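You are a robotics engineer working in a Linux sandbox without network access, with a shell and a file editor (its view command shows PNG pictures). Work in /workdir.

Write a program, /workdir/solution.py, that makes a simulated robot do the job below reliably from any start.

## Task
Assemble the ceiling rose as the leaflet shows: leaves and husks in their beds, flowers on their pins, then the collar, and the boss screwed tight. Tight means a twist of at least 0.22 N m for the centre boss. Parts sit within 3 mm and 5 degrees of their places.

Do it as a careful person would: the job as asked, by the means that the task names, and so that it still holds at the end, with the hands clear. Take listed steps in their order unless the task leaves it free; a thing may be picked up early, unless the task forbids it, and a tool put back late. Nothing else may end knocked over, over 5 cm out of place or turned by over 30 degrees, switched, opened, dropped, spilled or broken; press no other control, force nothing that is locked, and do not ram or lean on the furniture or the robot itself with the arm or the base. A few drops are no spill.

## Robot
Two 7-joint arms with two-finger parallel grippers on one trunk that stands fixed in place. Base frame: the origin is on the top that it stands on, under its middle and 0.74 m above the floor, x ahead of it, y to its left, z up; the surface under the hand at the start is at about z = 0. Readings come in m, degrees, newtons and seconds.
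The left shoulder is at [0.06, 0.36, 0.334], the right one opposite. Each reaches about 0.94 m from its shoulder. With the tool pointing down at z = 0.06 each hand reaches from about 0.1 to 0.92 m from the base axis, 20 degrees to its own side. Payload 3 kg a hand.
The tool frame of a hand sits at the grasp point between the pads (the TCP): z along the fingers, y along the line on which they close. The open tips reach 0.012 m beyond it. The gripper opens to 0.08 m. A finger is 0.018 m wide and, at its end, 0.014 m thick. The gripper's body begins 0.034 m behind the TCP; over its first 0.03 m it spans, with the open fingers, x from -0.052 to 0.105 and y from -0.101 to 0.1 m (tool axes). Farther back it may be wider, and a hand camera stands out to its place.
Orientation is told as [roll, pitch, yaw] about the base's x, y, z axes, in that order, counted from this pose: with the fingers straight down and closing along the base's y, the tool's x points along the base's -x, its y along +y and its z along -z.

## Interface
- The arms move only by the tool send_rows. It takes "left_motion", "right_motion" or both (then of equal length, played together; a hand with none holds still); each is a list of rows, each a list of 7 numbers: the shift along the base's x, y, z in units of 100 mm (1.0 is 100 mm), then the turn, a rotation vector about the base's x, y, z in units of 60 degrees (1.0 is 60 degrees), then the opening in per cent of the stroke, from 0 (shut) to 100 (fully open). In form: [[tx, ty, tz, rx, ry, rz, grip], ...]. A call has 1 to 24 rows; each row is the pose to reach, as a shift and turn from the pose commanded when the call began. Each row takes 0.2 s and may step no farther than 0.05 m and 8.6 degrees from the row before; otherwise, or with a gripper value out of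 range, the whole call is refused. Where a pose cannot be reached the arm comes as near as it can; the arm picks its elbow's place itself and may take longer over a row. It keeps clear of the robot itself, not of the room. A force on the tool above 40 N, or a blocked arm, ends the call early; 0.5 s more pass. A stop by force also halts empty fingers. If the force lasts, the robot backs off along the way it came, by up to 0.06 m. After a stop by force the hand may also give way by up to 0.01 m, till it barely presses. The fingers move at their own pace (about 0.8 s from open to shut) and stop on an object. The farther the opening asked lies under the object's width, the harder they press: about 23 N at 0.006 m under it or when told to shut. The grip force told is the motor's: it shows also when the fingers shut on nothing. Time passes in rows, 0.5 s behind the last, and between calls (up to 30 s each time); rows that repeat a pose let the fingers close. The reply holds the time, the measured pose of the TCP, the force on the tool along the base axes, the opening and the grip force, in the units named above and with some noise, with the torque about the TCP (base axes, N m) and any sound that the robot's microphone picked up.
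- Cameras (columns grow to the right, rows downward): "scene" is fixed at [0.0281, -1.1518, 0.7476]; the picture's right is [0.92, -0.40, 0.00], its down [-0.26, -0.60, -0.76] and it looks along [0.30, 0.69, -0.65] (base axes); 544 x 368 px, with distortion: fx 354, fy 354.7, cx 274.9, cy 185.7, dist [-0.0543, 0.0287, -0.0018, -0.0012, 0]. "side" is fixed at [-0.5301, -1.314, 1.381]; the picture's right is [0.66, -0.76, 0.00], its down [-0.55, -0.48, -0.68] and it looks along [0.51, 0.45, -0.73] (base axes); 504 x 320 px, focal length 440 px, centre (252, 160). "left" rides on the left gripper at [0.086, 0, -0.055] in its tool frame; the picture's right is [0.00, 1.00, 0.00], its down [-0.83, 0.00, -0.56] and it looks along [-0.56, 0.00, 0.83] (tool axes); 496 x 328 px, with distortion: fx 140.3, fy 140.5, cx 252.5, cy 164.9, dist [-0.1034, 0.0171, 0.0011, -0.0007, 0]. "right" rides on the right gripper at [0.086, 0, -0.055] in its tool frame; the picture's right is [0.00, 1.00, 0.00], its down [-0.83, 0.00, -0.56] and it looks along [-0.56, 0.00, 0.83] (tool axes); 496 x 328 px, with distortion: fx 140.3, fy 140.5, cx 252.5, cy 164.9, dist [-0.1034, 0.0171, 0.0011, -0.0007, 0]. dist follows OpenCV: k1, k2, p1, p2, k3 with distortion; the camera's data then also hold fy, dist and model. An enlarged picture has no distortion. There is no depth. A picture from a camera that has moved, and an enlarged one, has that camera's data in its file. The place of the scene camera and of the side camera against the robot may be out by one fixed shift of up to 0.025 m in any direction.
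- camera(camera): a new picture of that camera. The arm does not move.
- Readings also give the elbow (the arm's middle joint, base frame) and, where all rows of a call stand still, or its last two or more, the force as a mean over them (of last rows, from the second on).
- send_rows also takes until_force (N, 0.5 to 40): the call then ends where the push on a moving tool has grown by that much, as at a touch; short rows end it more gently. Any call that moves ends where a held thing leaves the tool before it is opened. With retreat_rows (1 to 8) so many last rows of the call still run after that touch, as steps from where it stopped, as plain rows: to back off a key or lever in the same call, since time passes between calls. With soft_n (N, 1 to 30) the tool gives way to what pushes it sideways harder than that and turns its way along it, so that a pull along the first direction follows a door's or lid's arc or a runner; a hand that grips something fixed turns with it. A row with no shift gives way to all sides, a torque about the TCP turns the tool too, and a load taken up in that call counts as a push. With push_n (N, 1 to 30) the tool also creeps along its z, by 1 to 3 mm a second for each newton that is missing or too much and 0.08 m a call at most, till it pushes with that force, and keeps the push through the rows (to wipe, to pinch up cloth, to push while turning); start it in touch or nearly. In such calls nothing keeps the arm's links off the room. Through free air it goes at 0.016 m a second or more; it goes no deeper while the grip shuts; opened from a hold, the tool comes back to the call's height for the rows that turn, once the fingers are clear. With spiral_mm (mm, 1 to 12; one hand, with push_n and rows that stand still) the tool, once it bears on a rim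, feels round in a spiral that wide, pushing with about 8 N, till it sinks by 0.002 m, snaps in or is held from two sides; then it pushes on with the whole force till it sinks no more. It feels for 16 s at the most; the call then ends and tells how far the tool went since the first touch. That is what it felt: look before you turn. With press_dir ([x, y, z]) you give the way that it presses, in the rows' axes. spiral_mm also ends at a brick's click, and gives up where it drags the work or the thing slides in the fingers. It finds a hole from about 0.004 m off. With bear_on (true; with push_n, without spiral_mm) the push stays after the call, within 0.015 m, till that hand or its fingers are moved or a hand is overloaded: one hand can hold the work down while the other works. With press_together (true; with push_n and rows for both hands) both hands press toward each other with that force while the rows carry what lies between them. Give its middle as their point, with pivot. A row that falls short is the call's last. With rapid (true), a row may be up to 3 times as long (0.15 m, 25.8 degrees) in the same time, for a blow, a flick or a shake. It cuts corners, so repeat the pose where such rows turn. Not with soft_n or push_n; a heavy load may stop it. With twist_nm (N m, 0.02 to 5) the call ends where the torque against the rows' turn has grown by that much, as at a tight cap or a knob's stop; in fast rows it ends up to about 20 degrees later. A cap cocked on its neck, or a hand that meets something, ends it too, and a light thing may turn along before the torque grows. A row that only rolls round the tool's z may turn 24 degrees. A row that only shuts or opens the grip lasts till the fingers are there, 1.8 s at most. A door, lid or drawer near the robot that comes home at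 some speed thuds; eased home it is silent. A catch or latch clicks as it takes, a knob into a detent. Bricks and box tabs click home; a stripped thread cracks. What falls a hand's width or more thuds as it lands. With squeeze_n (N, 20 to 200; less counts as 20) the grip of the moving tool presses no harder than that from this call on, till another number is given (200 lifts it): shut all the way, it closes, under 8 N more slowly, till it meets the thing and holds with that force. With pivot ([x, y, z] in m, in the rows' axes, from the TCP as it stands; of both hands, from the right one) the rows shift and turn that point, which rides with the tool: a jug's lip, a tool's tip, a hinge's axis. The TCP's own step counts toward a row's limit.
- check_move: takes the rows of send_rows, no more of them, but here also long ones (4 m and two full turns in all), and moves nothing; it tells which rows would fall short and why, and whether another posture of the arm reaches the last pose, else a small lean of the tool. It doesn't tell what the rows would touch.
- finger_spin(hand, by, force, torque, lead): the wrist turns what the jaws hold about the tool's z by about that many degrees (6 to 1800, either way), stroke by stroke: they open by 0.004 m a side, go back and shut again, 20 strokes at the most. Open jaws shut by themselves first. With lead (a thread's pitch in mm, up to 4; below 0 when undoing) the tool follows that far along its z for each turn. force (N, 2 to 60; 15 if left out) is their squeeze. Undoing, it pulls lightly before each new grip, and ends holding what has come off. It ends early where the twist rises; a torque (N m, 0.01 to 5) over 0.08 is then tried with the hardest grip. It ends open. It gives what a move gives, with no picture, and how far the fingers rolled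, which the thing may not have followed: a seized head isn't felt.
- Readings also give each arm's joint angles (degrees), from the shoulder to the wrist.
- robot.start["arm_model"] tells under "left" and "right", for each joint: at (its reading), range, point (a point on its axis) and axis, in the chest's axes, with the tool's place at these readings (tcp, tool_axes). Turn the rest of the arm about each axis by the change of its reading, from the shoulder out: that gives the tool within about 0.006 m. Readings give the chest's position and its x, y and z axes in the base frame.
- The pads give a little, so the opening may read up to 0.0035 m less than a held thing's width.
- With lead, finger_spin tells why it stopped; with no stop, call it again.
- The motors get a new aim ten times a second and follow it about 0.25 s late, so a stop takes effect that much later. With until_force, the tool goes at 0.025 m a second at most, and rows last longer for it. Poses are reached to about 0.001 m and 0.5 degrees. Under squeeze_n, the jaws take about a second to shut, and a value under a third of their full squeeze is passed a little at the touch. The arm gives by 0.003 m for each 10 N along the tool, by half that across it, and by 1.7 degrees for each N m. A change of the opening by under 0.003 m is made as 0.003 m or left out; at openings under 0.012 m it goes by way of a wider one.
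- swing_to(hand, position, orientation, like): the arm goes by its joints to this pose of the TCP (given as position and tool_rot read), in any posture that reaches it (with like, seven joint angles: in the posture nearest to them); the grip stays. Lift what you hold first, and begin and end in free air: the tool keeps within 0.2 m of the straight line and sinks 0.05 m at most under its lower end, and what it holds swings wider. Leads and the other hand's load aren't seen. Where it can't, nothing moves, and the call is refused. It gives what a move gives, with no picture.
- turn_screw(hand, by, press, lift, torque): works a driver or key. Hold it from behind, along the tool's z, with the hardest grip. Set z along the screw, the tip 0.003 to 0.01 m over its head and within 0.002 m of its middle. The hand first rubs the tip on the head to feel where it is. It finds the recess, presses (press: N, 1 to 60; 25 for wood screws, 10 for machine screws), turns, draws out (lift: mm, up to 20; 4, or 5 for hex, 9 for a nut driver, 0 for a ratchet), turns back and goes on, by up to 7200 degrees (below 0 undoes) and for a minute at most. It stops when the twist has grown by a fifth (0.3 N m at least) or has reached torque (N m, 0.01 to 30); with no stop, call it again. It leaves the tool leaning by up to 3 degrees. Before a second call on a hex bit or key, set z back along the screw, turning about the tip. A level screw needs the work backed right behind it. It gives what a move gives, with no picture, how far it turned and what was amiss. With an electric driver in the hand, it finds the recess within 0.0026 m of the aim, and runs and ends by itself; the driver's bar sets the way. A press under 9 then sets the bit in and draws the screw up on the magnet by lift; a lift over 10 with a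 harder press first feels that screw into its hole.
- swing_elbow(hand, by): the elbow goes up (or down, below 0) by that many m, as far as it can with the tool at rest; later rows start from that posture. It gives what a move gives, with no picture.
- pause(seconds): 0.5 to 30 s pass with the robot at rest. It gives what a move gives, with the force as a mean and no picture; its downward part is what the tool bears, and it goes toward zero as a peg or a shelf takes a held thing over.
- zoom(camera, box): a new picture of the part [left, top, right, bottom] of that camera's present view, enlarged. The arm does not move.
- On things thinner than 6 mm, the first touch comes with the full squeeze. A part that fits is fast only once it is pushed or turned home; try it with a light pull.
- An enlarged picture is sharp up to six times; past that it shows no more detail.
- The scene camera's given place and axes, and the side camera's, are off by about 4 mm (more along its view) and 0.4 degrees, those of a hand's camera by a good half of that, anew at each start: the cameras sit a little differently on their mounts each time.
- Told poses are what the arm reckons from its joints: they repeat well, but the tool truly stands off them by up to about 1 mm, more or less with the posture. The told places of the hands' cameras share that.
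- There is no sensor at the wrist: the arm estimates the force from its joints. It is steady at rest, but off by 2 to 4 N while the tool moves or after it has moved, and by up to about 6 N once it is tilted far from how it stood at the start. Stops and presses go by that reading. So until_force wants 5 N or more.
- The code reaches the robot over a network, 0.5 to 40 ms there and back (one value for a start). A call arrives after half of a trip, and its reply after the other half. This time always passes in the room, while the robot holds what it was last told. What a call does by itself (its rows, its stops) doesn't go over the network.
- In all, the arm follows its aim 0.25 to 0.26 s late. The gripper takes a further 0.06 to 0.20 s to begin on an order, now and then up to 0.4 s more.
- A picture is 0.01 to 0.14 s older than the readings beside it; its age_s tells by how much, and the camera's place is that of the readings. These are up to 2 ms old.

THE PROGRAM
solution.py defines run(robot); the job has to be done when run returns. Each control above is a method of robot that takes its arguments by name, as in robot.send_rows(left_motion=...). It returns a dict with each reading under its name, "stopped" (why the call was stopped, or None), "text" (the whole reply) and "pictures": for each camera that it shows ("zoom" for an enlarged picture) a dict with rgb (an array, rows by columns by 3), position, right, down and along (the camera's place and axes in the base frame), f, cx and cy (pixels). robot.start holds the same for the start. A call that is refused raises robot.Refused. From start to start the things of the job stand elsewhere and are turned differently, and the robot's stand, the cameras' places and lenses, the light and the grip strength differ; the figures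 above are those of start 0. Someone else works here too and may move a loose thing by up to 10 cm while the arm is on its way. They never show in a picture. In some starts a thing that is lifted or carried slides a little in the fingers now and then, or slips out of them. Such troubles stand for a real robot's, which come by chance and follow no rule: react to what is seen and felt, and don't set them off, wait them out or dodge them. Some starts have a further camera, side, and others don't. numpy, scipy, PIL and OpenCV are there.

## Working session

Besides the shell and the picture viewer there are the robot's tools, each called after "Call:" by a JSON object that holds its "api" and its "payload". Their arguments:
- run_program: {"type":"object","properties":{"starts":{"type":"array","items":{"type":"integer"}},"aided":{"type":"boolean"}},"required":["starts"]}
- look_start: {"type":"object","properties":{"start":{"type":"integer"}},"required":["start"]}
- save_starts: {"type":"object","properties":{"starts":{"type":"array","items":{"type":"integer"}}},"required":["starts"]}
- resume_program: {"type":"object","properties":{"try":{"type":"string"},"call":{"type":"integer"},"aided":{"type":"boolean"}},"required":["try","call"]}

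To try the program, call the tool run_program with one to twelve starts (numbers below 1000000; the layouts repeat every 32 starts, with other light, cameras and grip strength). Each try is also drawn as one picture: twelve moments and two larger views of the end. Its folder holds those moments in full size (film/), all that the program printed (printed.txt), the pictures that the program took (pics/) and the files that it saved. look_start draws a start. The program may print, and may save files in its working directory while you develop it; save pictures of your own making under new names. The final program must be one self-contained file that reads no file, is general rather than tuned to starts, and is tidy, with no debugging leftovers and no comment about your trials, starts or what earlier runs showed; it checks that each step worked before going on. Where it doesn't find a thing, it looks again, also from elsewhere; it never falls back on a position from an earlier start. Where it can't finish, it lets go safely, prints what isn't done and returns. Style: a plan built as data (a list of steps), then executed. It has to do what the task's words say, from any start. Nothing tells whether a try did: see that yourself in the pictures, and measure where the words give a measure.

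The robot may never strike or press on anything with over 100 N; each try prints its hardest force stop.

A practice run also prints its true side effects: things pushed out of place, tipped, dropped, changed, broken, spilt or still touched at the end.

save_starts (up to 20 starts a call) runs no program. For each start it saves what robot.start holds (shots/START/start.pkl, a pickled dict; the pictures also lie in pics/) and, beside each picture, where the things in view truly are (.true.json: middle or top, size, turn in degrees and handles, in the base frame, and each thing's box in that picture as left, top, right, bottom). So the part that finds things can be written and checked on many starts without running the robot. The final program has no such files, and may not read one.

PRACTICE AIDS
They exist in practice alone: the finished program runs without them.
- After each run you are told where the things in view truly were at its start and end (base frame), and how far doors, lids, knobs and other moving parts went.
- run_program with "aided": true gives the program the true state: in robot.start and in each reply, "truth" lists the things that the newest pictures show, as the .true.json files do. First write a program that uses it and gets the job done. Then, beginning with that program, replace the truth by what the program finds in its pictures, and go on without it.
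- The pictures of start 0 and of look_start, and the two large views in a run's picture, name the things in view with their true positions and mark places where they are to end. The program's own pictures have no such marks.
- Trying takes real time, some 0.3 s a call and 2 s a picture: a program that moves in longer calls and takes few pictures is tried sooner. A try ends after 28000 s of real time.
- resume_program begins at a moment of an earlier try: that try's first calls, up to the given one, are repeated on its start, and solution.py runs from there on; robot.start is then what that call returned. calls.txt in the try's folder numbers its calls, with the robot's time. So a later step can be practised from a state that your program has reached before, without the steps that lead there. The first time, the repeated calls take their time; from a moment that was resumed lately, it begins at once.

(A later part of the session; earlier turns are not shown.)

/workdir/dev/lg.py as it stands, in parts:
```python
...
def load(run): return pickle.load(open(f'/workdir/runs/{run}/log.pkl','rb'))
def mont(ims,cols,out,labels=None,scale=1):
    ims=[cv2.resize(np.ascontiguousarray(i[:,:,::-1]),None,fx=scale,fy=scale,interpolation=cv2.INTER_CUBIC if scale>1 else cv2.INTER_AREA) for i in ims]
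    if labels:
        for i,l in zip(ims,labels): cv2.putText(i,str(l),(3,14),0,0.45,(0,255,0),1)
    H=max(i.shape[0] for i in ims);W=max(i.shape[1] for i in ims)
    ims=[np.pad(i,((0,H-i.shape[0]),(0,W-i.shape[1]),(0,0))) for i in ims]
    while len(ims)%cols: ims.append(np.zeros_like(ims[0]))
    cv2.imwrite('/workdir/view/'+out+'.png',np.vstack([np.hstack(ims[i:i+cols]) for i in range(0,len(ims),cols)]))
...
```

```bash
cd /workdir && cat dev/kin.py dev/lg.py dev/l2.py
```

```text
import numpy as np, cv2, pickle
from scipy.spatial.transform import Rotation as Rot
DOWN=np.diag([-1.,1,-1])
SH={'left':np.array([.06,.36,.334]),'right':np.array([.06,-.36,.334])}
SG={'left':np.array([-1,1,-1,1,-1,1,-1.]),'right':np.ones(7)}
LIM=np.array([[-164,164],[-99,99],[-164,164],[6,174],[-164,164],[-33,179],[-209,119.]])
def rot(ax,a):
    a=np.radians(np.asarray(a,float));c,s=np.cos(a),np.sin(a)
    i,j=(ax+1)%3,(ax+2)%3
    R=np.zeros(a.shape+(3,3));R[...,ax,ax]=1;R[...,i,i]=c;R[...,j,j]=c;R[...,i,j]=-s;R[...,j,i]=s
    return R
def fk(hand,q):
    q=np.asarray(q,float)*SG[hand]
    Rs=[];R=np.eye(3)
    for i in range(7):
        R=R@rot(2 if i%2==0 else 1,q[...,i]);Rs.append(R)
    S=SH[hand]+0*q[...,:3];E=S+Rs[2]@[.0825,0,.316];W=E+Rs[3]@[-.0825,0,.384];P=W+Rs[5]@[-.088,0,0];T=P+Rs[6]@[0,0,.207]
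    return Rs,[S,S,E,E,W,W,T]
def ik_all(hand,p,R,q7=np.arange(-208,119,2.)):
    s=SG[hand];R6=R@rot(2,-q7*s[6])
    W=p-R[:,2]*.207+R6[...,0]*.088;v=W-SH[hand];d=np.linalg.norm(v,axis=-1)
    a,b=np.hypot(.316,.0825),np.hypot(.384,.0825)
    with np.errstate(invalid='ignore'):
        q4=180-np.degrees(np.arccos((a*a+b*b-d*d)/(2*a*b))-np.arctan2(.0825,.316)-np.arctan2(.0825,.384))
        u=rot(1,-q4)@[.0825,0,.316]+[-.0825,0,.384]
        w=np.einsum('nji,nj->ni',R6,v)
        out=[]
        for k in (1,-1):
            q6=np.degrees(np.arctan2(-w[:,0],w[:,2])+k*np.arccos(u[:,2]/np.hypot(w[:,0],w[:,2])))
            w5=np.einsum('nij,nj->ni',rot(1,q6),w)
            q5=np.degrees(np.arctan2(-w5[:,1]/u[:,0],w5[:,0]/u[:,0]))
            R3=R6@rot(1,-q6)@rot(2,-q5)@rot(1,-q4)
            for m in (1,-1):
                q2=m*np.degrees(np.arccos(R3[:,2,2]));q1=np.degrees(np.arctan2(m*R3[:,1,2],m*R3[:,0,2]));q3=np.degrees(np.arctan2(m*R3[:,2,1],-m*R3[:,2,0]))
                out.append(np.stack([q1,q2,q3,q4,q5,(q6+90)%360-90,q7*s[6]],-1)*s)
        Q=np.concatenate(out)
        return Q[((Q>=LIM[:,0])&(Q<=LIM[:,1])).all(1)]
def tool(yaw,pitch=0,roll=0): return rot(2,yaw)@rot(1,pitch)@rot(0,roll)@DOWN
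def project(pic,P):
    d=np.asarray(P,float)-pic['position'];z=d@np.array(pic['along'])
    x=d@np.array(pic['right'])/z;y=d@np.array(pic['down'])/z
    if 'dist' in pic:
        k1,k2,p1,p2,k3=pic['dist'];r=x*x+y*y;g=1+k1*r+k2*r*r+k3*r**3
        x,y=x*g+2*p1*x*y+p2*(r+2*x*x),y*g+p1*(r+2*y*y)+2*p2*x*y
    return np.stack([pic['cx']+pic['f']*x,pic['cy']+pic.get('fy',pic['f'])*y],-1)
class Dev:
    def __init__(s,robot):
        s.r=robot;s.last=robot.start;s.cmd={h:s.meas(h) for h in SH};s.grip={h:100 for h in SH};s.log=[]
        s.lens={h:{k:v for k,v in robot.start['pictures'][h].items() if k!='rgb'} for h in SH}
    def meas(s,h): return np.array(s.last[h+'_position']),Rot.from_euler('xyz',s.last[h+'_tool_rot'],degrees=True).as_matrix()@DOWN
    def q(s,h): return np.array(s.last[h+'_joint angles'])
    def rows(s,h,p,R,step=0.04,dwell=2):
        p0,R0=s.cmd[h];d=np.array(p)-p0;rv=Rot.from_matrix(R@R0.T).as_rotvec(degrees=True)
        n=int(max(np.ceil(np.linalg.norm(d)/step),np.ceil(np.linalg.norm(rv)/8.4),1))
        rows=[[float(v) for v in list(d*10*k/n)+list(rv/60*k/n)+[s.grip[h]]] for k in range(1,n+1)]
        return rows+rows[-1:]*min(dwell,24-n)
    def go(s,h,p,R,grip=None,step=0.04,dwell=2,**kw):
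        if grip is not None: s.grip[h]=grip
        s.last=s.r.send_rows(**{h+'_motion':s.rows(h,p,R,step,dwell)},**kw);s.cmd[h]=(np.array(p,float),R)
        err=np.linalg.norm(s.meas(h)[0]-p)
        if s.last['stopped'] or err>0.003:
            print('!!',h,np.round(p,3),s.last['stopped'],round(err,4),s.extra());s.cmd[h]=s.meas(h)
        s.log.append(('go',h,p,R,{k:v for k,v in s.last.items() if k!='pictures'}))
    def extra(s): return [l for l in s.last['text'].split('\n') if not l.startswith(('left','right','chest','time'))]
    def check(s,h,p,R): return s.r.check_move(**{h+'_motion':s.rows(h,p,R,dwell=0)})
    def swing(s,h,q):
        Rs,Ps=fk(h,q)
        s.last=s.r.swing_to(hand=h,position=Ps[6].tolist(),orientation=Rot.from_matrix(Rs[6]@DOWN).as_euler('xyz',degrees=True).tolist(),like=[float(v) for v in q])
        s.cmd[h]=(Ps[6],Rs[6])
        s.log.append(('swing',h,q,None,{k:v for k,v in s.last.items() if k!='pictures'}))
    def zoom(s,h,P,z=6,tag=''):
        p,R=s.meas(h);c,n=.8269,.5623
        pic=dict(s.lens[h],position=p+R@[.0855,0,-.055],right=R[:,1],down=R@[-c,0,-n],along=R@[-n,0,c])
        u,v=project(pic,P);w,hh=248/z,162/z
        u=np.clip(u,w,496-w);v=np.clip(v,hh,328-hh)
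        rep=s.r.zoom(camera=h,box=[float(u-w),float(v-hh),float(u+w),float(v+hh)])
        s.log.append(('zoom',h,tag,rep['pictures']['zoom'],{k:v for k,v in rep.items() if k!='pictures'},s.meas(h),s.last[h+'_finger_gap']))
    def cam(s,h,tag=''):
        rep=s.r.camera(camera=h)
        s.log.append(('zoom',h,tag,rep['pictures'][h],{k:v for k,v in rep.items() if k!='pictures'},s.meas(h) if h in SH else None,None))
    def save(s): pickle.dump(s.log,open('log.pkl','wb'))
import sys;sys.path.insert(0,'/workdir/dev')
from kin import *
def load(run): return pickle.load(open(f'/workdir/runs/{run}/log.pkl','rb'))
def mont(ims,cols,out,labels=None,scale=1):
    ims=[cv2.resize(np.ascontiguousarray(i[:,:,::-1]),None,fx=scale,fy=scale,interpolation=cv2.INTER_CUBIC if scale>1 else cv2.INTER_AREA) for i in ims]
    if labels:
        for i,l in zip(ims,labels): cv2.putText(i,str(l),(3,14),0,0.45,(0,255,0),1)
    H=max(i.shape[0] for i in ims);W=max(i.shape[1] for i in ims)
    ims=[np.pad(i,((0,H-i.shape[0]),(0,W-i.shape[1]),(0,0))) for i in ims]
    while len(ims)%cols: ims.append(np.zeros_like(ims[0]))
    cv2.imwrite('/workdir/view/'+out+'.png',np.vstack([np.hstack(ims[i:i+cols]) for i in range(0,len(ims),cols)]))
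def ray(pic,u,v):
    return np.array(pic['along'])+(u-pic['cx'])/pic['f']*np.array(pic['right'])+(v-pic['cy'])/pic['f']*np.array(pic['down'])
def back(pic,u,v,z):
    r=ray(pic,u,v);return pic['position']+r*(z-pic['position'][2])/r[2]
def tri(obs):
    A=np.zeros((3,3));b=np.zeros(3)
    for pic,u,v in obs:
        r=ray(pic,u,v);r=r/np.linalg.norm(r);M=np.eye(3)-np.outer(r,r);A+=M;b+=M@pic['position']
    return np.linalg.solve(A,b)
def mounted(pic,m):
    A=np.stack([pic['right'],pic['down'],pic['along']],1);B=A@Rot.from_rotvec(m[3:]*1e-3).as_matrix()
    return dict(pic,position=pic['position']+A@m[:3]*1e-3,right=B[:,0],down=B[:,1],along=B[:,2])
import json,glob,numpy as np,pickle
def things(s):
    th={}
    for f in glob.glob(f'shots/{s}/pics/*.true.json'):
        for t in json.load(open(f))['things']:
            th[(t['name'],tuple(t.get('centre',t.get('top'))))]=t
    return list(th.values())
if __name__=='__main__':
  for s in (0,32,64,1,33,65,2,34,500002,8,1000,9,1001):
    d=pickle.load(open(f'shots/{s}/start.pkl','rb'))
    print(s,[(t['centre'],t['yaw']) for t in things(s)[:3]],d['pictures']['scene']['position'],list(d['pictures']),d['pictures']['right']['f'],d['pictures']['right']['cx'],d['right_position'])
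  for s in range(32):
    T=things(s);p=np.array(T[0]['centre'])
    for t in T[1:]:
        r=np.array(t['centre'])-p
        if r[0]>0.15 and abs(r[1])<0.22: print(s,t['name'],r.round(3),t['yaw'],p)
        c=np.array(t['centre'][:2])
        for sy in (.36,-.36):
            if np.linalg.norm(c-[.06,sy])<0.145: print(s,'near',t['name'],(c-[.06,sy]).round(3),t['yaw'])
```

```bash
cd /workdir && cat dev/ba.py dev/platefit.py dev/shapefit.py; cat dev/exp1.py; cat runs/005_start26/printed.txt | head -40
```

```text
import sys;sys.path.insert(0,'/workdir/dev')
from lg import *
from scipy.optimize import least_squares
np.set_printoptions(suppress=True,precision=2,linewidth=150)
def ortho(pic,c,z,half,res,yaw=0):
    g=np.arange(-half,half,res);X,Y=np.meshgrid(g,-g)
    P=np.stack([X,Y,0*X],-1)@rot(2,yaw).T+[c[0],c[1],z]
    uv=project(pic,P).astype(np.float32);uv[(P-pic['position'])@pic['along']<0.01]=-99
    return cv2.remap(pic['rgb'],uv[...,0],uv[...,1],cv2.INTER_CUBIC),P,uv
def table_matches(a,b,c,res=0.0004,half=0.16):
    out=[];ims=[]
    for p in (a,b):
        im,P,uv=ortho(p,c,0,half,res);g=np.log(im.astype(np.float32).sum(2)+10)
        ok=(uv[...,0]>2)&(uv[...,0]<493)&(uv[...,1]>2)&(uv[...,1]<321)
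        ims.append((cv2.GaussianBlur(g,(0,0),1.5)-cv2.GaussianBlur(g,(0,0),7),ok,uv))
    n=len(P);w=24;s=18
    for i in range(w+s,n-w-s,20):
        for j in range(w+s,n-w-s,20):
            if not(ims[0][1][i-w-s:i+w+s,j-w-s:j+w+s].all() and ims[1][1][i-w-s:i+w+s,j-w-s:j+w+s].all()): continue
            t=ims[0][0][i-w:i+w+1,j-w:j+w+1]
            if t.min()<-0.06: continue
            r=cv2.matchTemplate(ims[1][0][i-w-s:i+w+s+1,j-w-s:j+w+s+1],t,cv2.TM_CCOEFF_NORMED)
            y,x=np.unravel_index(r.argmax(),r.shape)
            if r.max()>0.75 and 0<y<2*s and 0<x<2*s and t.max()>0.04:
                dx=(r[y,x-1]-r[y,x+1])/2/(r[y,x-1]+r[y,x+1]-2*r[y,x]);dy=(r[y-1,x]-r[y+1,x])/2/(r[y-1,x]+r[y+1,x]-2*r[y,x])
                out.append((project(a,P[i,j]),project(b,P[i,j]+np.array([x-s+dx,-(y-s+dy),0])*res)))
    return out
if __name__=='__main__':
    L=load('005_start26');Z=[e[3] for e in L if e[0]=='zoom']
    for groups in ([(range(27,32),[.482,-.259]),(range(32,37),[.415,-.532]),(range(37,42),[.531,-.504]),(range(42,47),[.594,-.399])],[(range(47,54),[.416,.375])]):
        M=[]
        for g,c in groups:
            for a in g:
                for b in g:
                    if a<b:
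                        m=table_matches(Z[a],Z[b],c)
                        if m: M.append((a,b,np.array(m)))
        print([(a,b,len(m)) for a,b,m in M])
        def f(x):
            r=[]
            for a,b,m in M:
                A,B=mounted(Z[a],x[:6]),mounted(Z[b],x[:6])
                for p,q in m: r+=list((back(A,*p,x[6]*1e-3)-back(B,*q,x[6]*1e-3))[:2]*1e3)
            return np.r_[r,x[:3]/20,x[3:6]/30,x[6]]
        s=least_squares(f,np.zeros(7),loss='soft_l1',f_scale=0.3);print(s.x,np.median(abs(s.fun)),np.median(abs(f(np.zeros(7)))))
from ba import *
from scipy.ndimage import map_coordinates
L=load('005_start26');Z0=[e[3] for e in L if e[0]=='zoom']
m0=np.array([1.92,1.31,1.81,1.65,-3.97,1.68]);Z=[mounted(z,m0) for z in Z0]
C=np.array([.355,-.065,0]);Rl=rot(2,-90);Rh=rot(2,-60)
print('tip',(tri([(Z[10],221,17),(Z[18],188,1077-972)])-C)@Rl*1e3)
print('corner',(tri([(Z[10],170,120),(Z[18],93,1212-972)])-C)@Rl*1e3)
p=(tri([(Z[11],211,253),(Z[16],860-496,928-648)])-C)@Rl*1e3;print('inner',p);zr=0.025
A=np.array([(back(Z[i],u,v,zr)-C)@Rl*1e3 for i,u,v in [(11,211,253),(11,277,253),(10,166,244),(10,316,244),(10,170,120),(10,308,120),(10,221,17),(10,254,17)]])
B=np.array([(back(Z[12],u,v,zr)-C)@Rh*1e3 for u,v in [(265,257),(306,232),(164,147),(249,87),(133,78),(192,33)]])
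def sym(A): return np.stack([(A[::2,0]+A[1::2,0])/2,(A[::2,1]-A[1::2,1])/2],1)
print(A,B)
def offset(P,d):
    e=np.roll(P,-1,0)-P;e/=np.linalg.norm(e,axis=1)[:,None];n=np.stack([e[:,1],-e[:,0]],1);m=n+np.roll(n,1,0)
    return P+d*m/(m*n).sum(1)[:,None]
g0=np.r_[sym(A).ravel(),sym(B).ravel(),zr*1e3,zr*1e3-5,2.3]
EX=[0,0]
def edges(g,ex):
    P=[];T=[];N=[];top=[]
    for half,h0,a0 in ((g[:8].reshape(4,2),g0[:8].reshape(4,2),0),(g[8:14].reshape(3,2),g0[8:14].reshape(3,2),30)):
        out=np.r_[half*[1,-1],half[::-1]];o0=np.r_[h0*[1,-1],h0[::-1]]
        for poly,sg,e2 in ((out,1,ex[0]),(offset(out,-g[16]),-1,ex[1])):
            for i in range(len(poly)):
                a,b=poly[i],poly[(i+1)%len(poly)];n=int(np.linalg.norm(o0[i]-o0[(i+1)%len(poly)])/5)+2;e=(b-a)/np.linalg.norm(b-a)
                for t in np.linspace(.25,.75,n):
                    for z in (14,15):
                        P.append(rot(2,a0)@np.r_[a+t*(b-a),g[z]-(z==14)*(sg<0)*e2]);T.append(rot(2,a0)@np.r_[e,0]);N.append(rot(2,a0)@[sg*e[1],-sg*e[0],0]);top.append(z==14)
    Rk=rot(2,np.arange(6)*60.)
    f=lambda X:np.einsum('kij,nj->kni',Rk,np.array(X)).reshape(-1,3)
    return f(P)*1e-3,f(T),f(N),np.tile(top,6)
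views=list(range(4,27));poses={}
vid={i:poses.setdefault(tuple(Z0[i]['position'].round(2)),len(poses)) for i in views}
x=np.r_[g0,m0,0,0,0,np.zeros(3*len(poses)),0,2]
def world(x,P): return P@rot(2,-90+x[25]).T+C+[x[23]*1e-3,x[24]*1e-3,0]
def cam(x,i):
    p=mounted(Z0[i],x[17:23]);p['position']=p['position']+x[26+3*vid[i]:29+3*vid[i]]*1e-3;return p
G={i:cv2.GaussianBlur(Z0[i]['rgb'][...,:2].astype(np.float32).sum(2),(0,0),.6) for i in views}
for it,rng in enumerate((.8,.8,.8,.7,.6,.5,.4,.4)):
    P,T,N,top=edges(x[:17],x[-2:]);obs=[]
    for i in views:
        c=cam(x,i);W=world(x,P);uv=project(c,W);t=project(c,world(x,P+T*1e-3))-uv;t/=np.linalg.norm(t,axis=1)[:,None];n=t[:,::-1]*[1,-1]
        v=c['position']-W;dist=np.linalg.norm(v,axis=1);face=(v*(world(x,P+N)-W)).sum(1)/dist
        pm=c['f']/dist*1e-3
        ok=(uv>8).all(1)&(uv<[488,316]).all(1)&(face*3*pm>3)&(pm>2.5)
        idx=np.where(ok)[0]
        if len(idx)==0: continue
        up=np.sign(((project(c,W+[0,0,1e-3])-uv)*n).sum(1))*np.where(top,1,-1)
        B_=cv2.GaussianBlur(np.log(G[i]+10),(0,0),1.5);gy,gx=np.gradient(B_);sh=np.mgrid[-14:15,-14:15].reshape(2,-1).T
        q=np.clip(np.round(uv[idx][None]+sh[:,None]).astype(int),0,[495,323])
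        sc=np.tanh(50*(gx[q[...,1],q[...,0]]*n[idx,0]+gy[q[...,1],q[...,0]]*n[idx,1])*up[idx]).mean(1)
        uv=uv+sh[sc.argmax()]
        if it in(0,7): print(i,vid[i],sh[sc.argmax()],round(sc.max(),2),end='; ')
        s=np.linspace(-1,1,41)[None]*(rng*pm[idx,None]+.5)
        def smp(s): q=uv[idx,None]+s[...,None]*n[idx,None];return map_coordinates(G[i],[q[...,1],q[...,0]],order=3)
        up=np.sign(((project(c,W+[0,0,1e-3])-uv)*n).sum(1))*np.where(top,1,-1);gr=(smp(s+.5)-smp(s-.5))*up[idx,None];k=gr.argmax(1);good=(k>0)&(k<40)&(gr.max(1)>6)
        d=s[np.arange(len(k)),k];obs.append((i,idx[good],(uv[idx]+d[:,None]*n[idx])[good],n[idx][good]/pm[idx][good,None]))
    cache={}
    def f(y):
        key=y[:17].tobytes()+y[-2:].tobytes()
        if key not in cache: cache[key]=edges(y[:17],y[-2:])[0]
        W=world(y,cache[key])
        return np.concatenate([((project(cam(y,i),W[idx])-q)*n).sum(1) for i,idx,q,n in obs]+[(y[17:23]-m0)*.2,y[26:-2]*2])
    s=least_squares(f,x,loss='soft_l1',f_scale=.1,max_nfev=8);x=s.x
    print(len(s.fun),np.median(abs(s.fun)))
print(x[:17]);print(x[17:26]);print(x[26:])
g=x
for half in (g[:8].reshape(4,2),g[8:14].reshape(3,2)): print(offset(np.r_[half*[1,-1],half[::-1]],-g[16])[:len(half)].tolist())
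pickle.dump(({i:cam(x,i) for i in views},x),open('/workdir/dev/plate_cams.pkl','wb'))
ims=[]
for i in (10,16,18,21):
    im=Z0[i]['rgb'].copy()
    for u,v in project(cam(x,i),world(x,P)):
        if 0<u<495 and 0<v<323: im[int(round(v)),int(round(u))]=(0,255,255)
    ims.append(im)
mont(ims,2,'a',scale=1.3)
import shp,pickle
from lg import mont
for f in ('10_base','20_shapes','30_view'): exec(open(f'src/{f}.py').read())
np.set_printoptions(suppress=True,precision=1,linewidth=170)
class V:
    def __init__(s,p):
        s.rgb=p['rgb'];s.f=p['f'];s.c=np.array([p['cx'],p['cy']]);s.pose=frame(p['position'],np.c_[p['right'],p['down'],p['along']])
        s.im=cv2.GaussianBlur(s.rgb.astype(np.float32),(0,0),.8)
    def project(s,P): c=carry(inverse(s.pose),P);return s.c+s.f*c[...,:2]/c[...,2:]
    def fill(s,polys):
        m=np.zeros(s.rgb.shape[:2],np.uint8)
        for q in np.round(polys*16).astype(np.int32): cv2.fillConvexPoly(m,q,1,8,4)
        return m
leaf=[(x,w,13.5,r) for x,w,r in [(-53,8.1,14),(-46,8.8,14),(-42,8.1,14),(-36,10.4,15),(-26,12.2,17),(-21.5,11.2,17),(-14,14.4,18),(-4.5,15.6,19),(0,14.3,20),(6,17.6,20),(15,19,20),(21,15.2,19),(26.5,16.7,19),(38,15,17),(42.5,10,16),(47,7.8,15),(53,3.2,14)]]
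husk=[(x,w,18.5,r) for x,w,r in [(-19,4.1,18.5),(-13,5,20),(-9.5,4.9,21),(-3,7.4,22),(6,8.8,22),(9.5,7.5,21),(13,7.5,20),(19,6,18.5)]]
flower=[(0,0,0,0),(16.8,0,2.2,0),(16.8,4,2.2,0),(16.8,8,2.2,0),(16.8,13,2.2,1),(15.5,15.5,2,2),(12,17.3,1.5,3),(8,17.3,1,2),(0,15.6,0,0)]
collar=[(0,0,0,0),(44,0,7,0),(44,5,7,0),(40,7,6,2),(20,7,0,2),(20,13,0,0),(20,19,0,0),(20,25.4,0,0),(0,25.4,0,0)]
boss=[(r,z,0,0) for r,z in [(0,0),(17,0),(17,6),(17,12),(17,18),(19,18),(19,22),(15,22),(15,27),(13.3,33),(10,40),(4,45),(2.2,48.8),(0,48.8)]]
ims=[]
for name,tab,make,idx,c,yaw in (('leaf',leaf,blade,range(47,54),[.4162,.3747],75),('husk',husk,blade,range(27,32),[.4818,-.2592],-125),('flower',flower,lambda t:rosette(6,t),range(32,37),[.415,-.5323],174),('collar',collar,lambda t:rosette(12,t),range(37,42),[.5266,-.5001],1),('boss',boss,lambda t:rosette(0,t),range(42,47),[.5889,-.3943],0)):
    tab=np.array(tab,float);Vs=[V(shp.Z[i]) for i in idx];n=tab.size;S0=make(tab)
    B=np.array([(make(tab+np.eye(n)[k].reshape(tab.shape)*1e-3*(1 if not(make is blade and k%4==0) else 0))-S0)/1e-3 for k in range(n)])
    if make is not blade:
        B[0]=B[1]=B[2]=B[3]=B[5]=B[7]=0;B[-4]=B[-2]=0
    x=np.zeros(n+3+3*len(Vs));p0=frame([*c,0],rot(2,yaw))
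    def pose(x,k): return frame(x[n+3+3*k:n+6+3*k]*MM)@nudged(p0,np.r_[x[n:n+2],0,0,0,x[n+2]])
    for reach in (8,6,4,3,3,2.5):
        S=S0+np.tensordot(x[:n],B,1);obs=[]
        allp=lambda S:np.concatenate([(S+np.roll(S,-1,axis=-2))[...,1:-1,:,:].reshape(S.shape[:-3]+(-1,3)),(S[...,1:,:,:]+S[...,:-1,:,:]).reshape(S.shape[:-3]+(-1,3))],-2)/2
        A=allp(S);A0=allp(S0);AB=allp(B)
        for k,v in enumerate(Vs):
            P,N,mask=outline(v,S,pose(x,k));ii=length(P[:,None]-A[None]).argmin(1);uv=v.project(carry(pose(x,k),P));s=np.arange(-reach,reach+.01,.25)
            q=uv[:,None]+s[:,None]*N[:,None];a,b=sample(v.im,q+.7*N[:,None]),sample(v.im,q-.7*N[:,None]);g=length(a-b)
            j=g.argmax(1);ok=(j>0)&(j<len(s)-1)&(g.max(1)>4)
            obs.append((A0[ii][ok],AB[:,ii][:,ok],(uv+s[j,None]*N)[ok],N[ok]))
        def f(y): return np.concatenate([((v.project(carry(pose(y,k),o[0]+np.tensordot(y[:n],o[1],1)))-o[2])*o[3]).sum(1) for k,(v,o) in enumerate(zip(Vs,obs))]+[y[:n]*.4,np.repeat(y[n+3:],20)*.5])
        r=least_squares(f,x,loss='soft_l1',f_scale=.4,max_nfev=10);x=r.x
    print(name,np.median(abs(r.fun[:sum(len(o[0]) for o in obs)])),x[n:]);print([tuple(r) for r in (tab+x[:n].reshape(tab.shape)).round(1).tolist()])
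    for k in (1,2):
        v=Vs[k];im=(255*(v.rgb/255.)**.7).astype(np.uint8);P,N,mask=outline(v,S,pose(x,k))
        for (u,w),nn in zip(v.project(carry(pose(x,k),P)),N): cv2.line(im,(int(round(u)),int(round(w))),(int(round(u+4*nn[0])),int(round(w+4*nn[1]))),(0,255,0))
        ims.append(im[:,95:400])
mont(ims[::2]+ims[1::2],5,'a')
def run(robot):
    d=Dev(robot)
    def at(h,cam,yaw,pitch=0):
        R=tool(yaw,pitch);p=np.array(cam)-R@[.0855,0,-.055]
        d.go(h,p,R)
    try:
        C=np.array([.355,-.065,.015])
        d.go('left',[.45,.35,.3],tool(0))
        h='right'
        for yaw in (0,60,120,170):
            at(h,C+[0,0,.3],yaw); d.zoom(h,C,2,'plate')
        at(h,C+[0,0,.3],90)
        for k in range(3):
            a=np.radians(-90+60*(k-1));u=np.array([np.cos(a),np.sin(a),0]);a2=a+np.pi/6;u2=np.array([np.cos(a2),np.sin(a2),0])
            yaw=90+60*(k-1)
            at(h,C+u*.085+[0,0,.17],yaw); d.zoom(h,C+u*.085,2.1,'lbed'); d.zoom(h,C+u*.12,4,'lbed');d.zoom(h,C+u*.05,4,'lbed');d.zoom(h,C+u2*.075,5,'hbed');d.zoom(h,C+u2*.125,6,'pin')
            if k==1:
                at(h,C+u*.24+[0,0,.11],yaw); d.zoom(h,C+u*.1,5,'lbed_o');d.zoom(h,C+u2*.125,6,'pin_o');d.zoom(h,C+u2*.075,6,'hbed_o');d.zoom(h,C+[0,0,.04],6,'hub_o')
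                at(h,C+u*.16+[0,0,.11],yaw); d.zoom(h,C+u*.13,6,'lbed_o');d.zoom(h,C+u2*.125,6,'pin_o');d.zoom(h,C+u2*.075,5,'hbed_o');d.zoom(h,C+[0,0,.04],4,'hub_o')
        at(h,[.4,-.3,.25],0)
        for name,P,py,z in (('husk',[.482,-.259,.011],-125,6),('flower',[.415,-.532,.008],0,6),('collar',[.531,-.504,.01],0,3),('boss',[.594,-.399,.02],0,4.5)):
            P=np.array(P)
            at(h,P+[0,0,.16],0);d.zoom(h,P,z,name+'_top')
            for yaw in ((-35,55) if name=='husk' else (-45,45)):
                u=rot(2,yaw)[:,0]
                at(h,P-u*.06+[0,0,.135],yaw);d.zoom(h,P,z,name+'_o1')
                at(h,P-u*.2+[0,0,.115],yaw);d.zoom(h,P,6 if name!='collar' else 5,name+'_o2')
        at(h,[.4,-.4,.3],0)
        h='left'
        P=np.array([.416,.375,.01]);name='leaf'
        at(h,P+[0,0,.17],-15);d.zoom(h,P,4,name+'_top')
        for yaw in (-105,-15,75):
            u=rot(2,yaw)[:,0]
            at(h,P-u*.06+[0,0,.135],yaw);d.zoom(h,P,3,name+'_o1')
            at(h,P-u*.19+[0,0,.085],yaw);d.zoom(h,P,5.5,name+'_o2')
        at(h,[.35,.35,.35],0)
        d.go('right',[.35,-.25,.25],tool(0))
        at(h,[.35,.05,.36],-90,-30)
        for yaw,g in ((0,100),(90,100),(90,20),(170,20),(80,20),(-90,20)):
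            d.go('right',[.35,-.25,.30],tool(yaw),grip=g);robot.pause(seconds=1)
            if yaw!=80: d.zoom(h,[.35,-.25,.39],2.2,'hand');d.zoom(h,[.35,-.25,.33],6,'hand')
        d.go('right',[.35,-.45,.30],tool(0),grip=100)
        at(h,[.35,.2,.36],-140,-25);d.cam(h,'pole')
        at(h,[.35,-.1,.36],-170,-25);d.cam(h,'pole')
    finally:
        d.save()
```

View /workdir/start0/pics/000_scene.png

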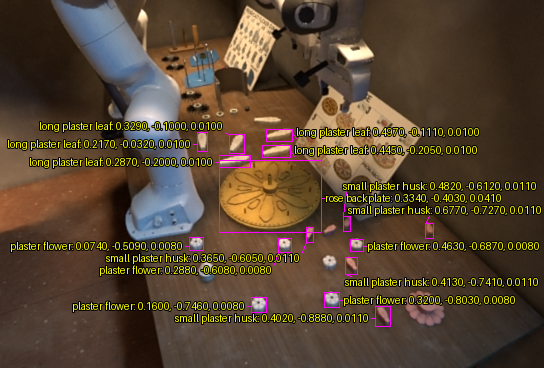

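View /workdir/runs/003_start0/pics/007_zoom.png

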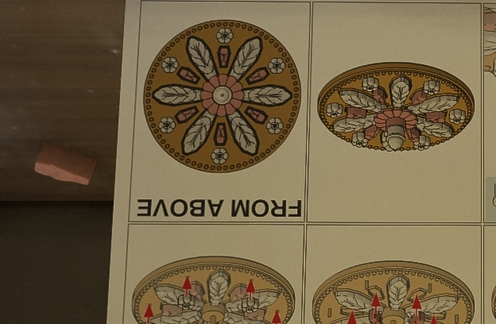

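```bash
cd /workdir && python -c "
import cv2
im=cv2.imread('runs/003_start0/pics/007_zoom.png')[10:180,135:310]
cv2.imwrite('view/a.png',cv2.resize(im,None,fx=5.5,fy=5.5,interpolation=cv2.INTER_LANCZOS4))
"; ls runs/003_start0/pics | head -50; cat shots/0/pics/000_scene.true.json | head -c 2500; cat dev/orc2.py dev/exp3.py
```

```text
000_left.json
000_left.png
000_right.json
000_right.png
000_scene.json
000_scene.png
000_side.json
000_side.png
001_zoom.json
001_zoom.png
003_right.json
003_right.png
004_zoom.json
004_zoom.png
005_zoom.json
005_zoom.png
006_zoom.json
006_zoom.png
007_zoom.json
007_zoom.png
008_zoom.json
008_zoom.png
010_right.json
010_right.png
011_zoom.json
011_zoom.png
014_right.json
014_right.png
015_zoom.json
015_zoom.png
{"time_s": 0.0, "things": [{"name": "rose backplate", "centre": [0.334, -0.403, 0.041], "size": [0.312, 0.312, 0.082], "yaw": -178.0, "tilt": 0, "foot_top_z": [0.0, 0.083], "box": [219, 160, 321, 232]}, {"name": "long plaster leaf", "centre": [0.287, -0.2, 0.01], "size": [0.106, 0.038, 0.019], "yaw": -4.0, "tilt": 0, "foot_top_z": [0.0, 0.019], "box": [219, 155, 250, 167]}, {"name": "small plaster husk", "centre": [0.365, -0.605, 0.011], "size": [0.038, 0.019, 0.022], "yaw": 48.0, "tilt": 0, "foot_top_z": [0.0, 0.022], "box": [306, 227, 313, 242]}, {"name": "plaster flower", "centre": [0.463, -0.687, 0.008], "size": [0.033, 0.033, 0.015], "yaw": 164.0, "tilt": 0, "foot_top_z": [0.0, 0.015], "box": [350, 239, 363, 251]}, {"name": "long plaster leaf", "centre": [0.329, -0.1, 0.01], "size": [0.106, 0.038, 0.019], "yaw": 51.0, "tilt": 0, "foot_top_z": [0.0, 0.019], "box": [229, 134, 244, 153]}, {"name": "small plaster husk", "centre": [0.677, -0.727, 0.011], "size": [0.038, 0.019, 0.022], "yaw": -123.0, "tilt": 0, "foot_top_z": [0.0, 0.022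], "box": [425, 223, 433, 238]}, {"name": "plaster flower", "centre": [0.288, -0.608, 0.008], "size": [0.033, 0.033, 0.015], "yaw": -71.0, "tilt": 0, "foot_top_z": [0.0, 0.015], "box": [278, 238, 291, 252]}, {"name": "long plaster leaf", "centre": [0.217, -0.032, 0.01], "size": [0.106, 0.038, 0.019], "yaw": 78.0, "tilt": 0, "foot_top_z": [0.0, 0.019], "box": [197, 132, 207, 151]}, {"name": "small plaster husk", "centre": [0.402, -0.888, 0.011], "size": [0.038, 0.019, 0.022], "yaw": 85.0, "tilt": 0, "foot_top_z": [0.0, 0.022], "box": [375, 306, 390, 326]}, {"name": "plaster flower", "centre": [0.074, -0.509, 0.008], "size": [0.033, 0.033, 0.015], "yaw": 170.0, "tilt": 0, "foot_top_z": [0.0, 0.015], "box": [189, 237, 203, 250]}, {"name": "long plaster leaf", "centre": [0.445, -0.205, 0.01], "size": [0.106, 0.038, 0.019], "yaw": 1.0, "tilt": 0, "foot_top_z": [0.0, 0.019], "box": [262, 145, 290, 157]}, {"name": "small plaster husk", "centre": [0.482, -0.612, 0.011], "size": [0.038, 0.019, 0.022], "yaw": -138.0, "tilt": 0, "foot_top_z": [0.0, 0.022], "box": [343, 216, 350, 231]}, {"name": "plaster flower", "centre": [0.16, -0.746, 0.008], "size": [0.033, 0.033, 0.015], "yaw": 97.0, "tilt": 0, "foot_top_z": [0.0, 0.015], "box": [251, 297, 266, 312]}, {"name": "long plaster leaf", "centre": [0.497, -0.111, 0.01], "size": [0.106, 0.038, 0.019], "yaw": 2.0, "tilt": 0, "foot_top_z": [0.0, 0.019], "box": [266, 129, 292, 141]}, {"name": import re,pickle
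for f in ('10_base','50_kin'): exec(open(f'src/{f}.py').read())
np.set_printoptions(suppress=True,precision=1,linewidth=170)
O=pickle.load(open('../runs/007_start29/log.pkl','rb'))
D=[]
for h,qs,Ps,R,t in O:
    m=re.search(r'\(row (\d+): ([^;]*); short by ([\d.]+)',t)
    if not m or 'meet' not in m[2] or int(m[1])==1: continue
    k=int(m[1])-1;P=(Ps[k]+Ps[k-1])/2;q=qs[h][None];p0=tool_pose(h,q[0]);st=step_between(p0,frame(Ps[0],R))
    for a in np.linspace(0,1,10): q,_=follow(h,q,nudged(p0,st*a))
    q,ok=follow(h,q,frame(P,R))
    if joint_room(q)[0]<0: continue
    hb=hand_balls(.048);B=np.c_[np.r_[carry(frame(P,R),hb[:,:3]),body_balls(h,q[0])[:FIRST_HAND_BALL][20:]],np.r_[hb[:,3],BALL_RADIUS[20:FIRST_HAND_BALL]]]
    own=body_balls('right',q[0] if h=='right' else qs['right'])[:11]
    D.append((h,abs(Ps[-1,1])<.15,B,(length(B[:,None,:3]-own[None])-B[:,3:]-BALL_RADIUS[:11]),m[2],P))
def cyl(P,x,y,r,top):
    a=np.hypot(P[:,0]-x,P[:,1]-y)-r;b=P[:,2]-top;return np.hypot(np.maximum(a,0),np.maximum(b,0))+np.minimum(np.maximum(a,b),0)
def dist(x,d):
    x=x*MM;B=d[2];P=B[:,:3]-[.06,-.36,0]
    return np.stack([cyl(P,*x[:4])-B[:,3]-x[8],cyl(P,*x[4:8])-B[:,3]-x[8],d[3].min(1)-x[9]])
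S=[d for d in D if not d[1]];x0=np.array([0,0,70,140,-60,0,85,100,25,25.])
r=least_squares(lambda x:np.r_[[dist(x,d).min()/MM for d in S],(x-x0)*.05],x0,loss='soft_l1',f_scale=2);print(r.x,len(S),np.percentile(r.fun[:len(S)],[0,2,10,50,90,98,100]))
for d,e in zip(S,r.fun):
    if abs(e)>7:
        a=dist(r.x,d);i,j=np.unravel_index(a.argmin(),a.shape);print(d[0],round(e),i,j,(d[2][j]-[.06,-.36,0,0])/MM,a.min(1)/MM,d[4][-9:])
for d in D:
    if d[1]:
        B=d[2];a=np.hypot(B[:,0]+.01+.1*B[:,2],B[:,1])-B[:,3];j=a.argmin();print('pole',(B[j]/MM),round(a[j]/MM),round((cyl(B,0,0,.04,.05)-B[:,3]).min()/MM),end='; ')
L=pickle.load(open('../runs/006_start29/log.pkl','rb'))
print()
for q in [e[4]['right_joint angles'] for e in L if e[4]['stopped']]+[[29.1,12.9,-113,170.2,-140.8,-19,-54],[13.2,14,-95.4,165.1,-138.3,-21.3,-54],[-20.5,21.7,-63,170.7,-132.3,-20.6,-64]]:
    b=body_balls('right',q);B=np.c_[b,BALL_RADIUS][18:];a=dist(r.x,(0,0,B,length(B[:,None,:3]-b[None,:11])-B[:,3:]-BALL_RADIUS[:11]));print(q,a.min(1)/MM,a.argmin(1)+18)
def run(robot):
    d=Dev(robot);h='right';rng=np.random.default_rng(1);out=[]
    def probe(h,P0,P1,R):
        p0,R0=d.cmd[h];rv=Rot.from_matrix(R@R0.T).as_rotvec(degrees=True);Ps=np.linspace(P0,P1,24)
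        try: rep=robot.check_move(**{h+'_motion':[[*((P-p0)*10).tolist(),*(rv/60).tolist(),60] for P in Ps]})
        except robot.Refused as e: print(e);return
        out.append((h,{k:d.q(k) for k in SH},Ps,R,rep['text']))
    try:
        d.swing('left',[-20,-20,0,130,0,70,-20])
        for a in (0,-60,-100,60):
            d.swing(h,[a,-20,0,135,0,65,0])
            for i in range(45):
                az=a+rng.uniform(-20,20);u=rot(2,az)[:,0];z=rng.choice([.015,.015,.06,.12])
                R=tool(az+rng.uniform(-50,50),rng.uniform(35,65),rng.choice([0,0,rng.uniform(-20,20)]))
                B=SH[h]*[1,1,0]+[0,0,z];probe(h,B+u*.22,B+u*.07,R)
        d.swing(h,[-60,-20,0,135,0,65,0])
        h='left'
        for j7 in (0,-90,-180):
            d.swing(h,[50,0,0,115,0,65,j7])
            for i in range(30):
                B=np.array([[.06,-.36,0],[0,0,0]][i%2])+[0,0,rng.choice([.015,.015,.06,.12])];u=rot(2,rng.uniform(-20,100))[:,0]
                R=rot(2,-80)@rot(1,-rng.choice([0,20]))@rot(2,80)@tool(-70+j7+rng.uniform(-45,45))
                probe(h,B+u*.24,B+u*.06,R)
    finally: pickle.dump(out,open('log.pkl','wb'))
```

View /workdir/view/a.png

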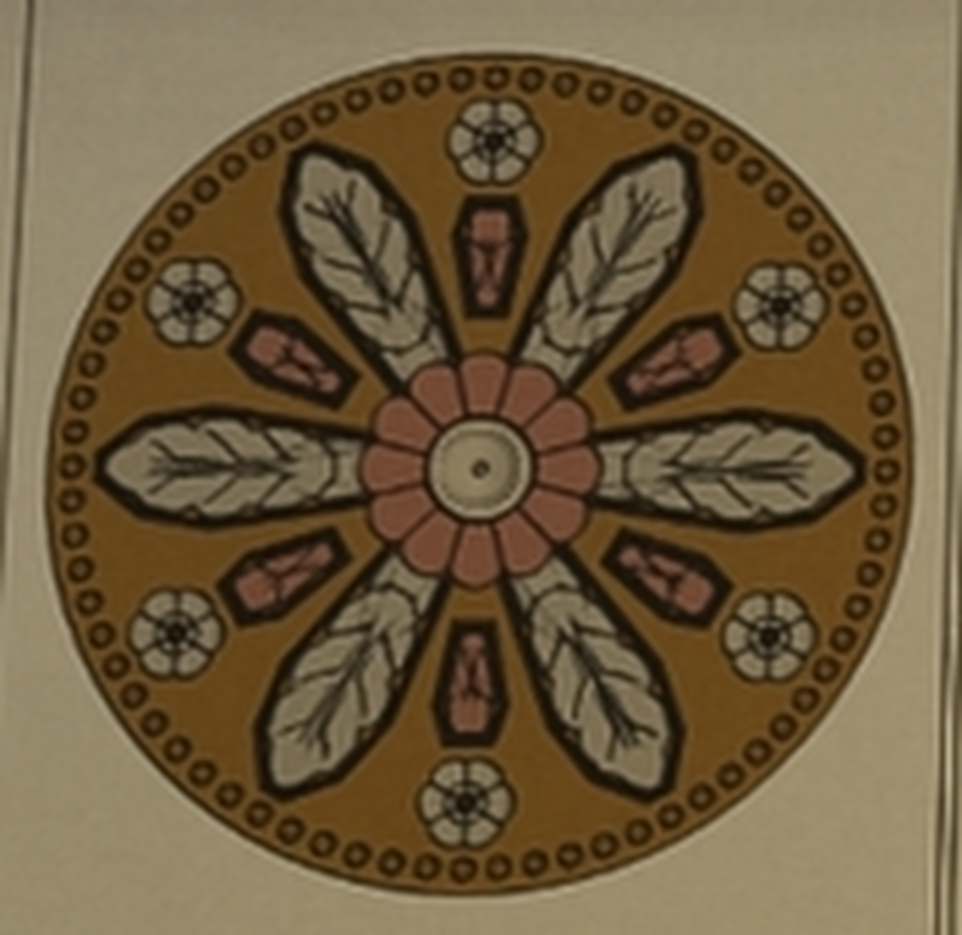

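```bash
cd /workdir/dev && python -c "
from lg import *
L=load('005_start26');Z=[e[3] for e in L if e[0]=='zoom']
mont([Z[i] for i in (0,9,14,17,19,21)],3,'a')
O=pickle.load(open('../runs/007_start29/log.pkl','rb'))
print(O[0][4][:700]);print([o[4][:400] for o in O if 'short by' not in o[4]][:1])
print(L[0][4].keys());print(Z[0].keys())
import numpy as np
for e in L:
    if e[0]=='go': print(((np.array(e[4][e[1]+'_position'])-e[2])*1e3).round(1),end=' ')
"
```

```text
Traceback (most recent call last):
  File "<string>", line 4, in <module>
    mont([Z[i] for i in (0,9,14,17,19,21)],3,'a')
    ~~~~^^^^^^^^^^^^^^^^^^^^^^^^^^^^^^^^^^^^^^^^^
  File "/workdir/dev/lg.py", line 5, in mont
    ims=[cv2.resize(np.ascontiguousarray(i[:,:,::-1]),None,fx=scale,fy=scale,interpolation=cv2.INTER_CUBIC if scale>1 else cv2.INTER_AREA) for i in ims]
                                         ~^^^^^^^^^^
KeyError: (slice(None, None, None), slice(None, None, None), slice(None, None, -1))
```

View /workdir/view/a.png

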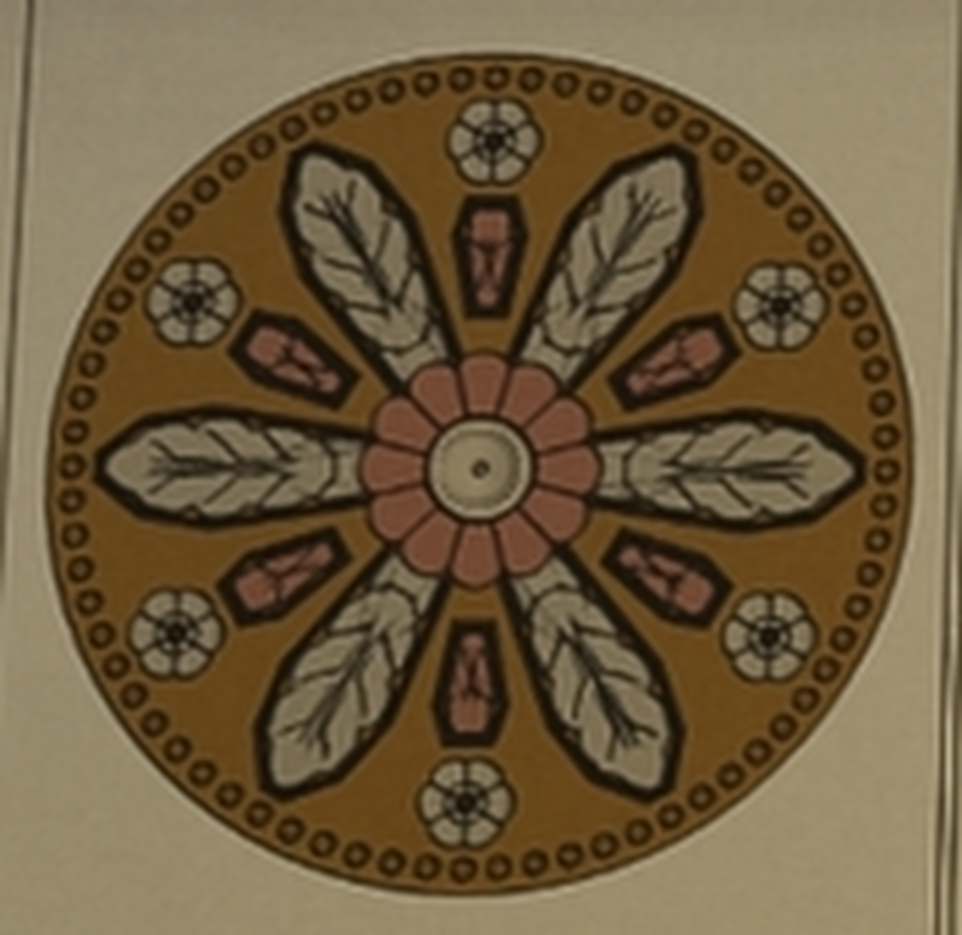

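```bash
cd /workdir/dev && rm ../view/a.png; python -c "
from lg import *
L=load('005_start26');Z=[e[3] for e in L if e[0]=='zoom']
mont([Z[i]['rgb'] for i in (0,9,14,17,19,21)],3,'a')
O=pickle.load(open('../runs/007_start29/log.pkl','rb'))
print(O[0][4][:700]);print([o[4][:400] for o in O if 'short by' not in o[4]][:1])
print(L[0][4].keys());print(Z[0].keys())
import numpy as np
for e in L:
    if e[0]=='go': print(((np.array(e[4][e[1]+'_position'])-e[2])*1e3).round(1),end=' ')
"; grep -i -m3 "all .*reach\|every row" ../runs/006_start29/printed.txt | cut -c1-300
```

```text
right hand would fall short: row 16, 17, 18, 19, 20, 21, 22, 23, 24 (row 16: the arm would meet the robot's body; short by 0.008 m and 0.0 degrees; no clear posture reaches the last pose from here)
['every row is in reach']
dict_keys(['stopped', 'text', 'time_s', 'left_position', 'left_tool_rot', 'left_force', 'left_mean force', 'left_torque', 'left_finger_gap', 'left_gripper_force', 'left_joint angles', 'left_elbow', 'right_position', 'right_tool_rot', 'right_force', 'right_mean force', 'right_torque', 'right_finger_gap', 'right_gripper_force', 'right_joint angles', 'right_elbow', "left joints allow a turn about the tool's z of", 'chest position', 'chest axes'])
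dict_keys(['position', 'right', 'down', 'along', 'f', 'cx', 'cy', 'age_s', 'rgb'])
[ 0.2 -0.1  0.1] [-0.2  0.1  0. ] [-0.  -0.3  0.1] [-0.2 -0.4  0.5] [-0.6 -0.4 -0.1] [-0.3 -0.5  0.2] [-0.7 -0.   0.4] [-0.2  0.1  0.9] [-0.6  0.1  0.3] [-0.4 -0.3  0.3] [-0.1 -0.1  0.5] [-0.   0.3  0.3] [-0.5  0.   0.3] [0.  0.  0.3] [-0.6  0.1  0.6] [-0.6  0.1  0.2] [-0.4  0.3  0.2] [-0.2 -0.2  0.7] [-0.4 -0.2  0.4] [-0.8 -0.4  0.6] [-0.4 -0.4  0.5] [-0.5 -0.2  0.3] [-0.1 -0.1  0.1] [-0.1 -0.1  0.4] [-0.4 -0.1  0.1] [0.1 0.3 0.5] [-0.5  0.1  0.8] [ 0.3  0.7 -0.1] [0.3 0.2 0. ] [-0.6 -0.2 -0. ] [-0.1  0.6  0. ] [-0.4  0.1  0.3] [-0.6  0.2  0.1] [-0.4  0.5 -0.1] [0.4 0.1 0.1] [-0.4  0.3  0. ] [ 0.2 -0.4 -0.3] [0.1 0.4 0.1] [ 0.3 -0.1 -0. ] [-0.8  0.3 -0.3] [-0.7  0.6 -0.2] [-0.3  0.4  0. ] [-0.4  0.  -0.2] [-0.4  0.2  0.3] [-0.2  0.   0.5] [-0.2  0.   0.5] [0.  0.2 0.3] [0.2 0.  0.2] [-0.2  0.2  0.2] [-0.3  0.2  0.4] [-0.   0.2  0. ] [-0.3  0.1  0.1]   check every row is in reach
  check every row is in reach
  check every row is in reach
```

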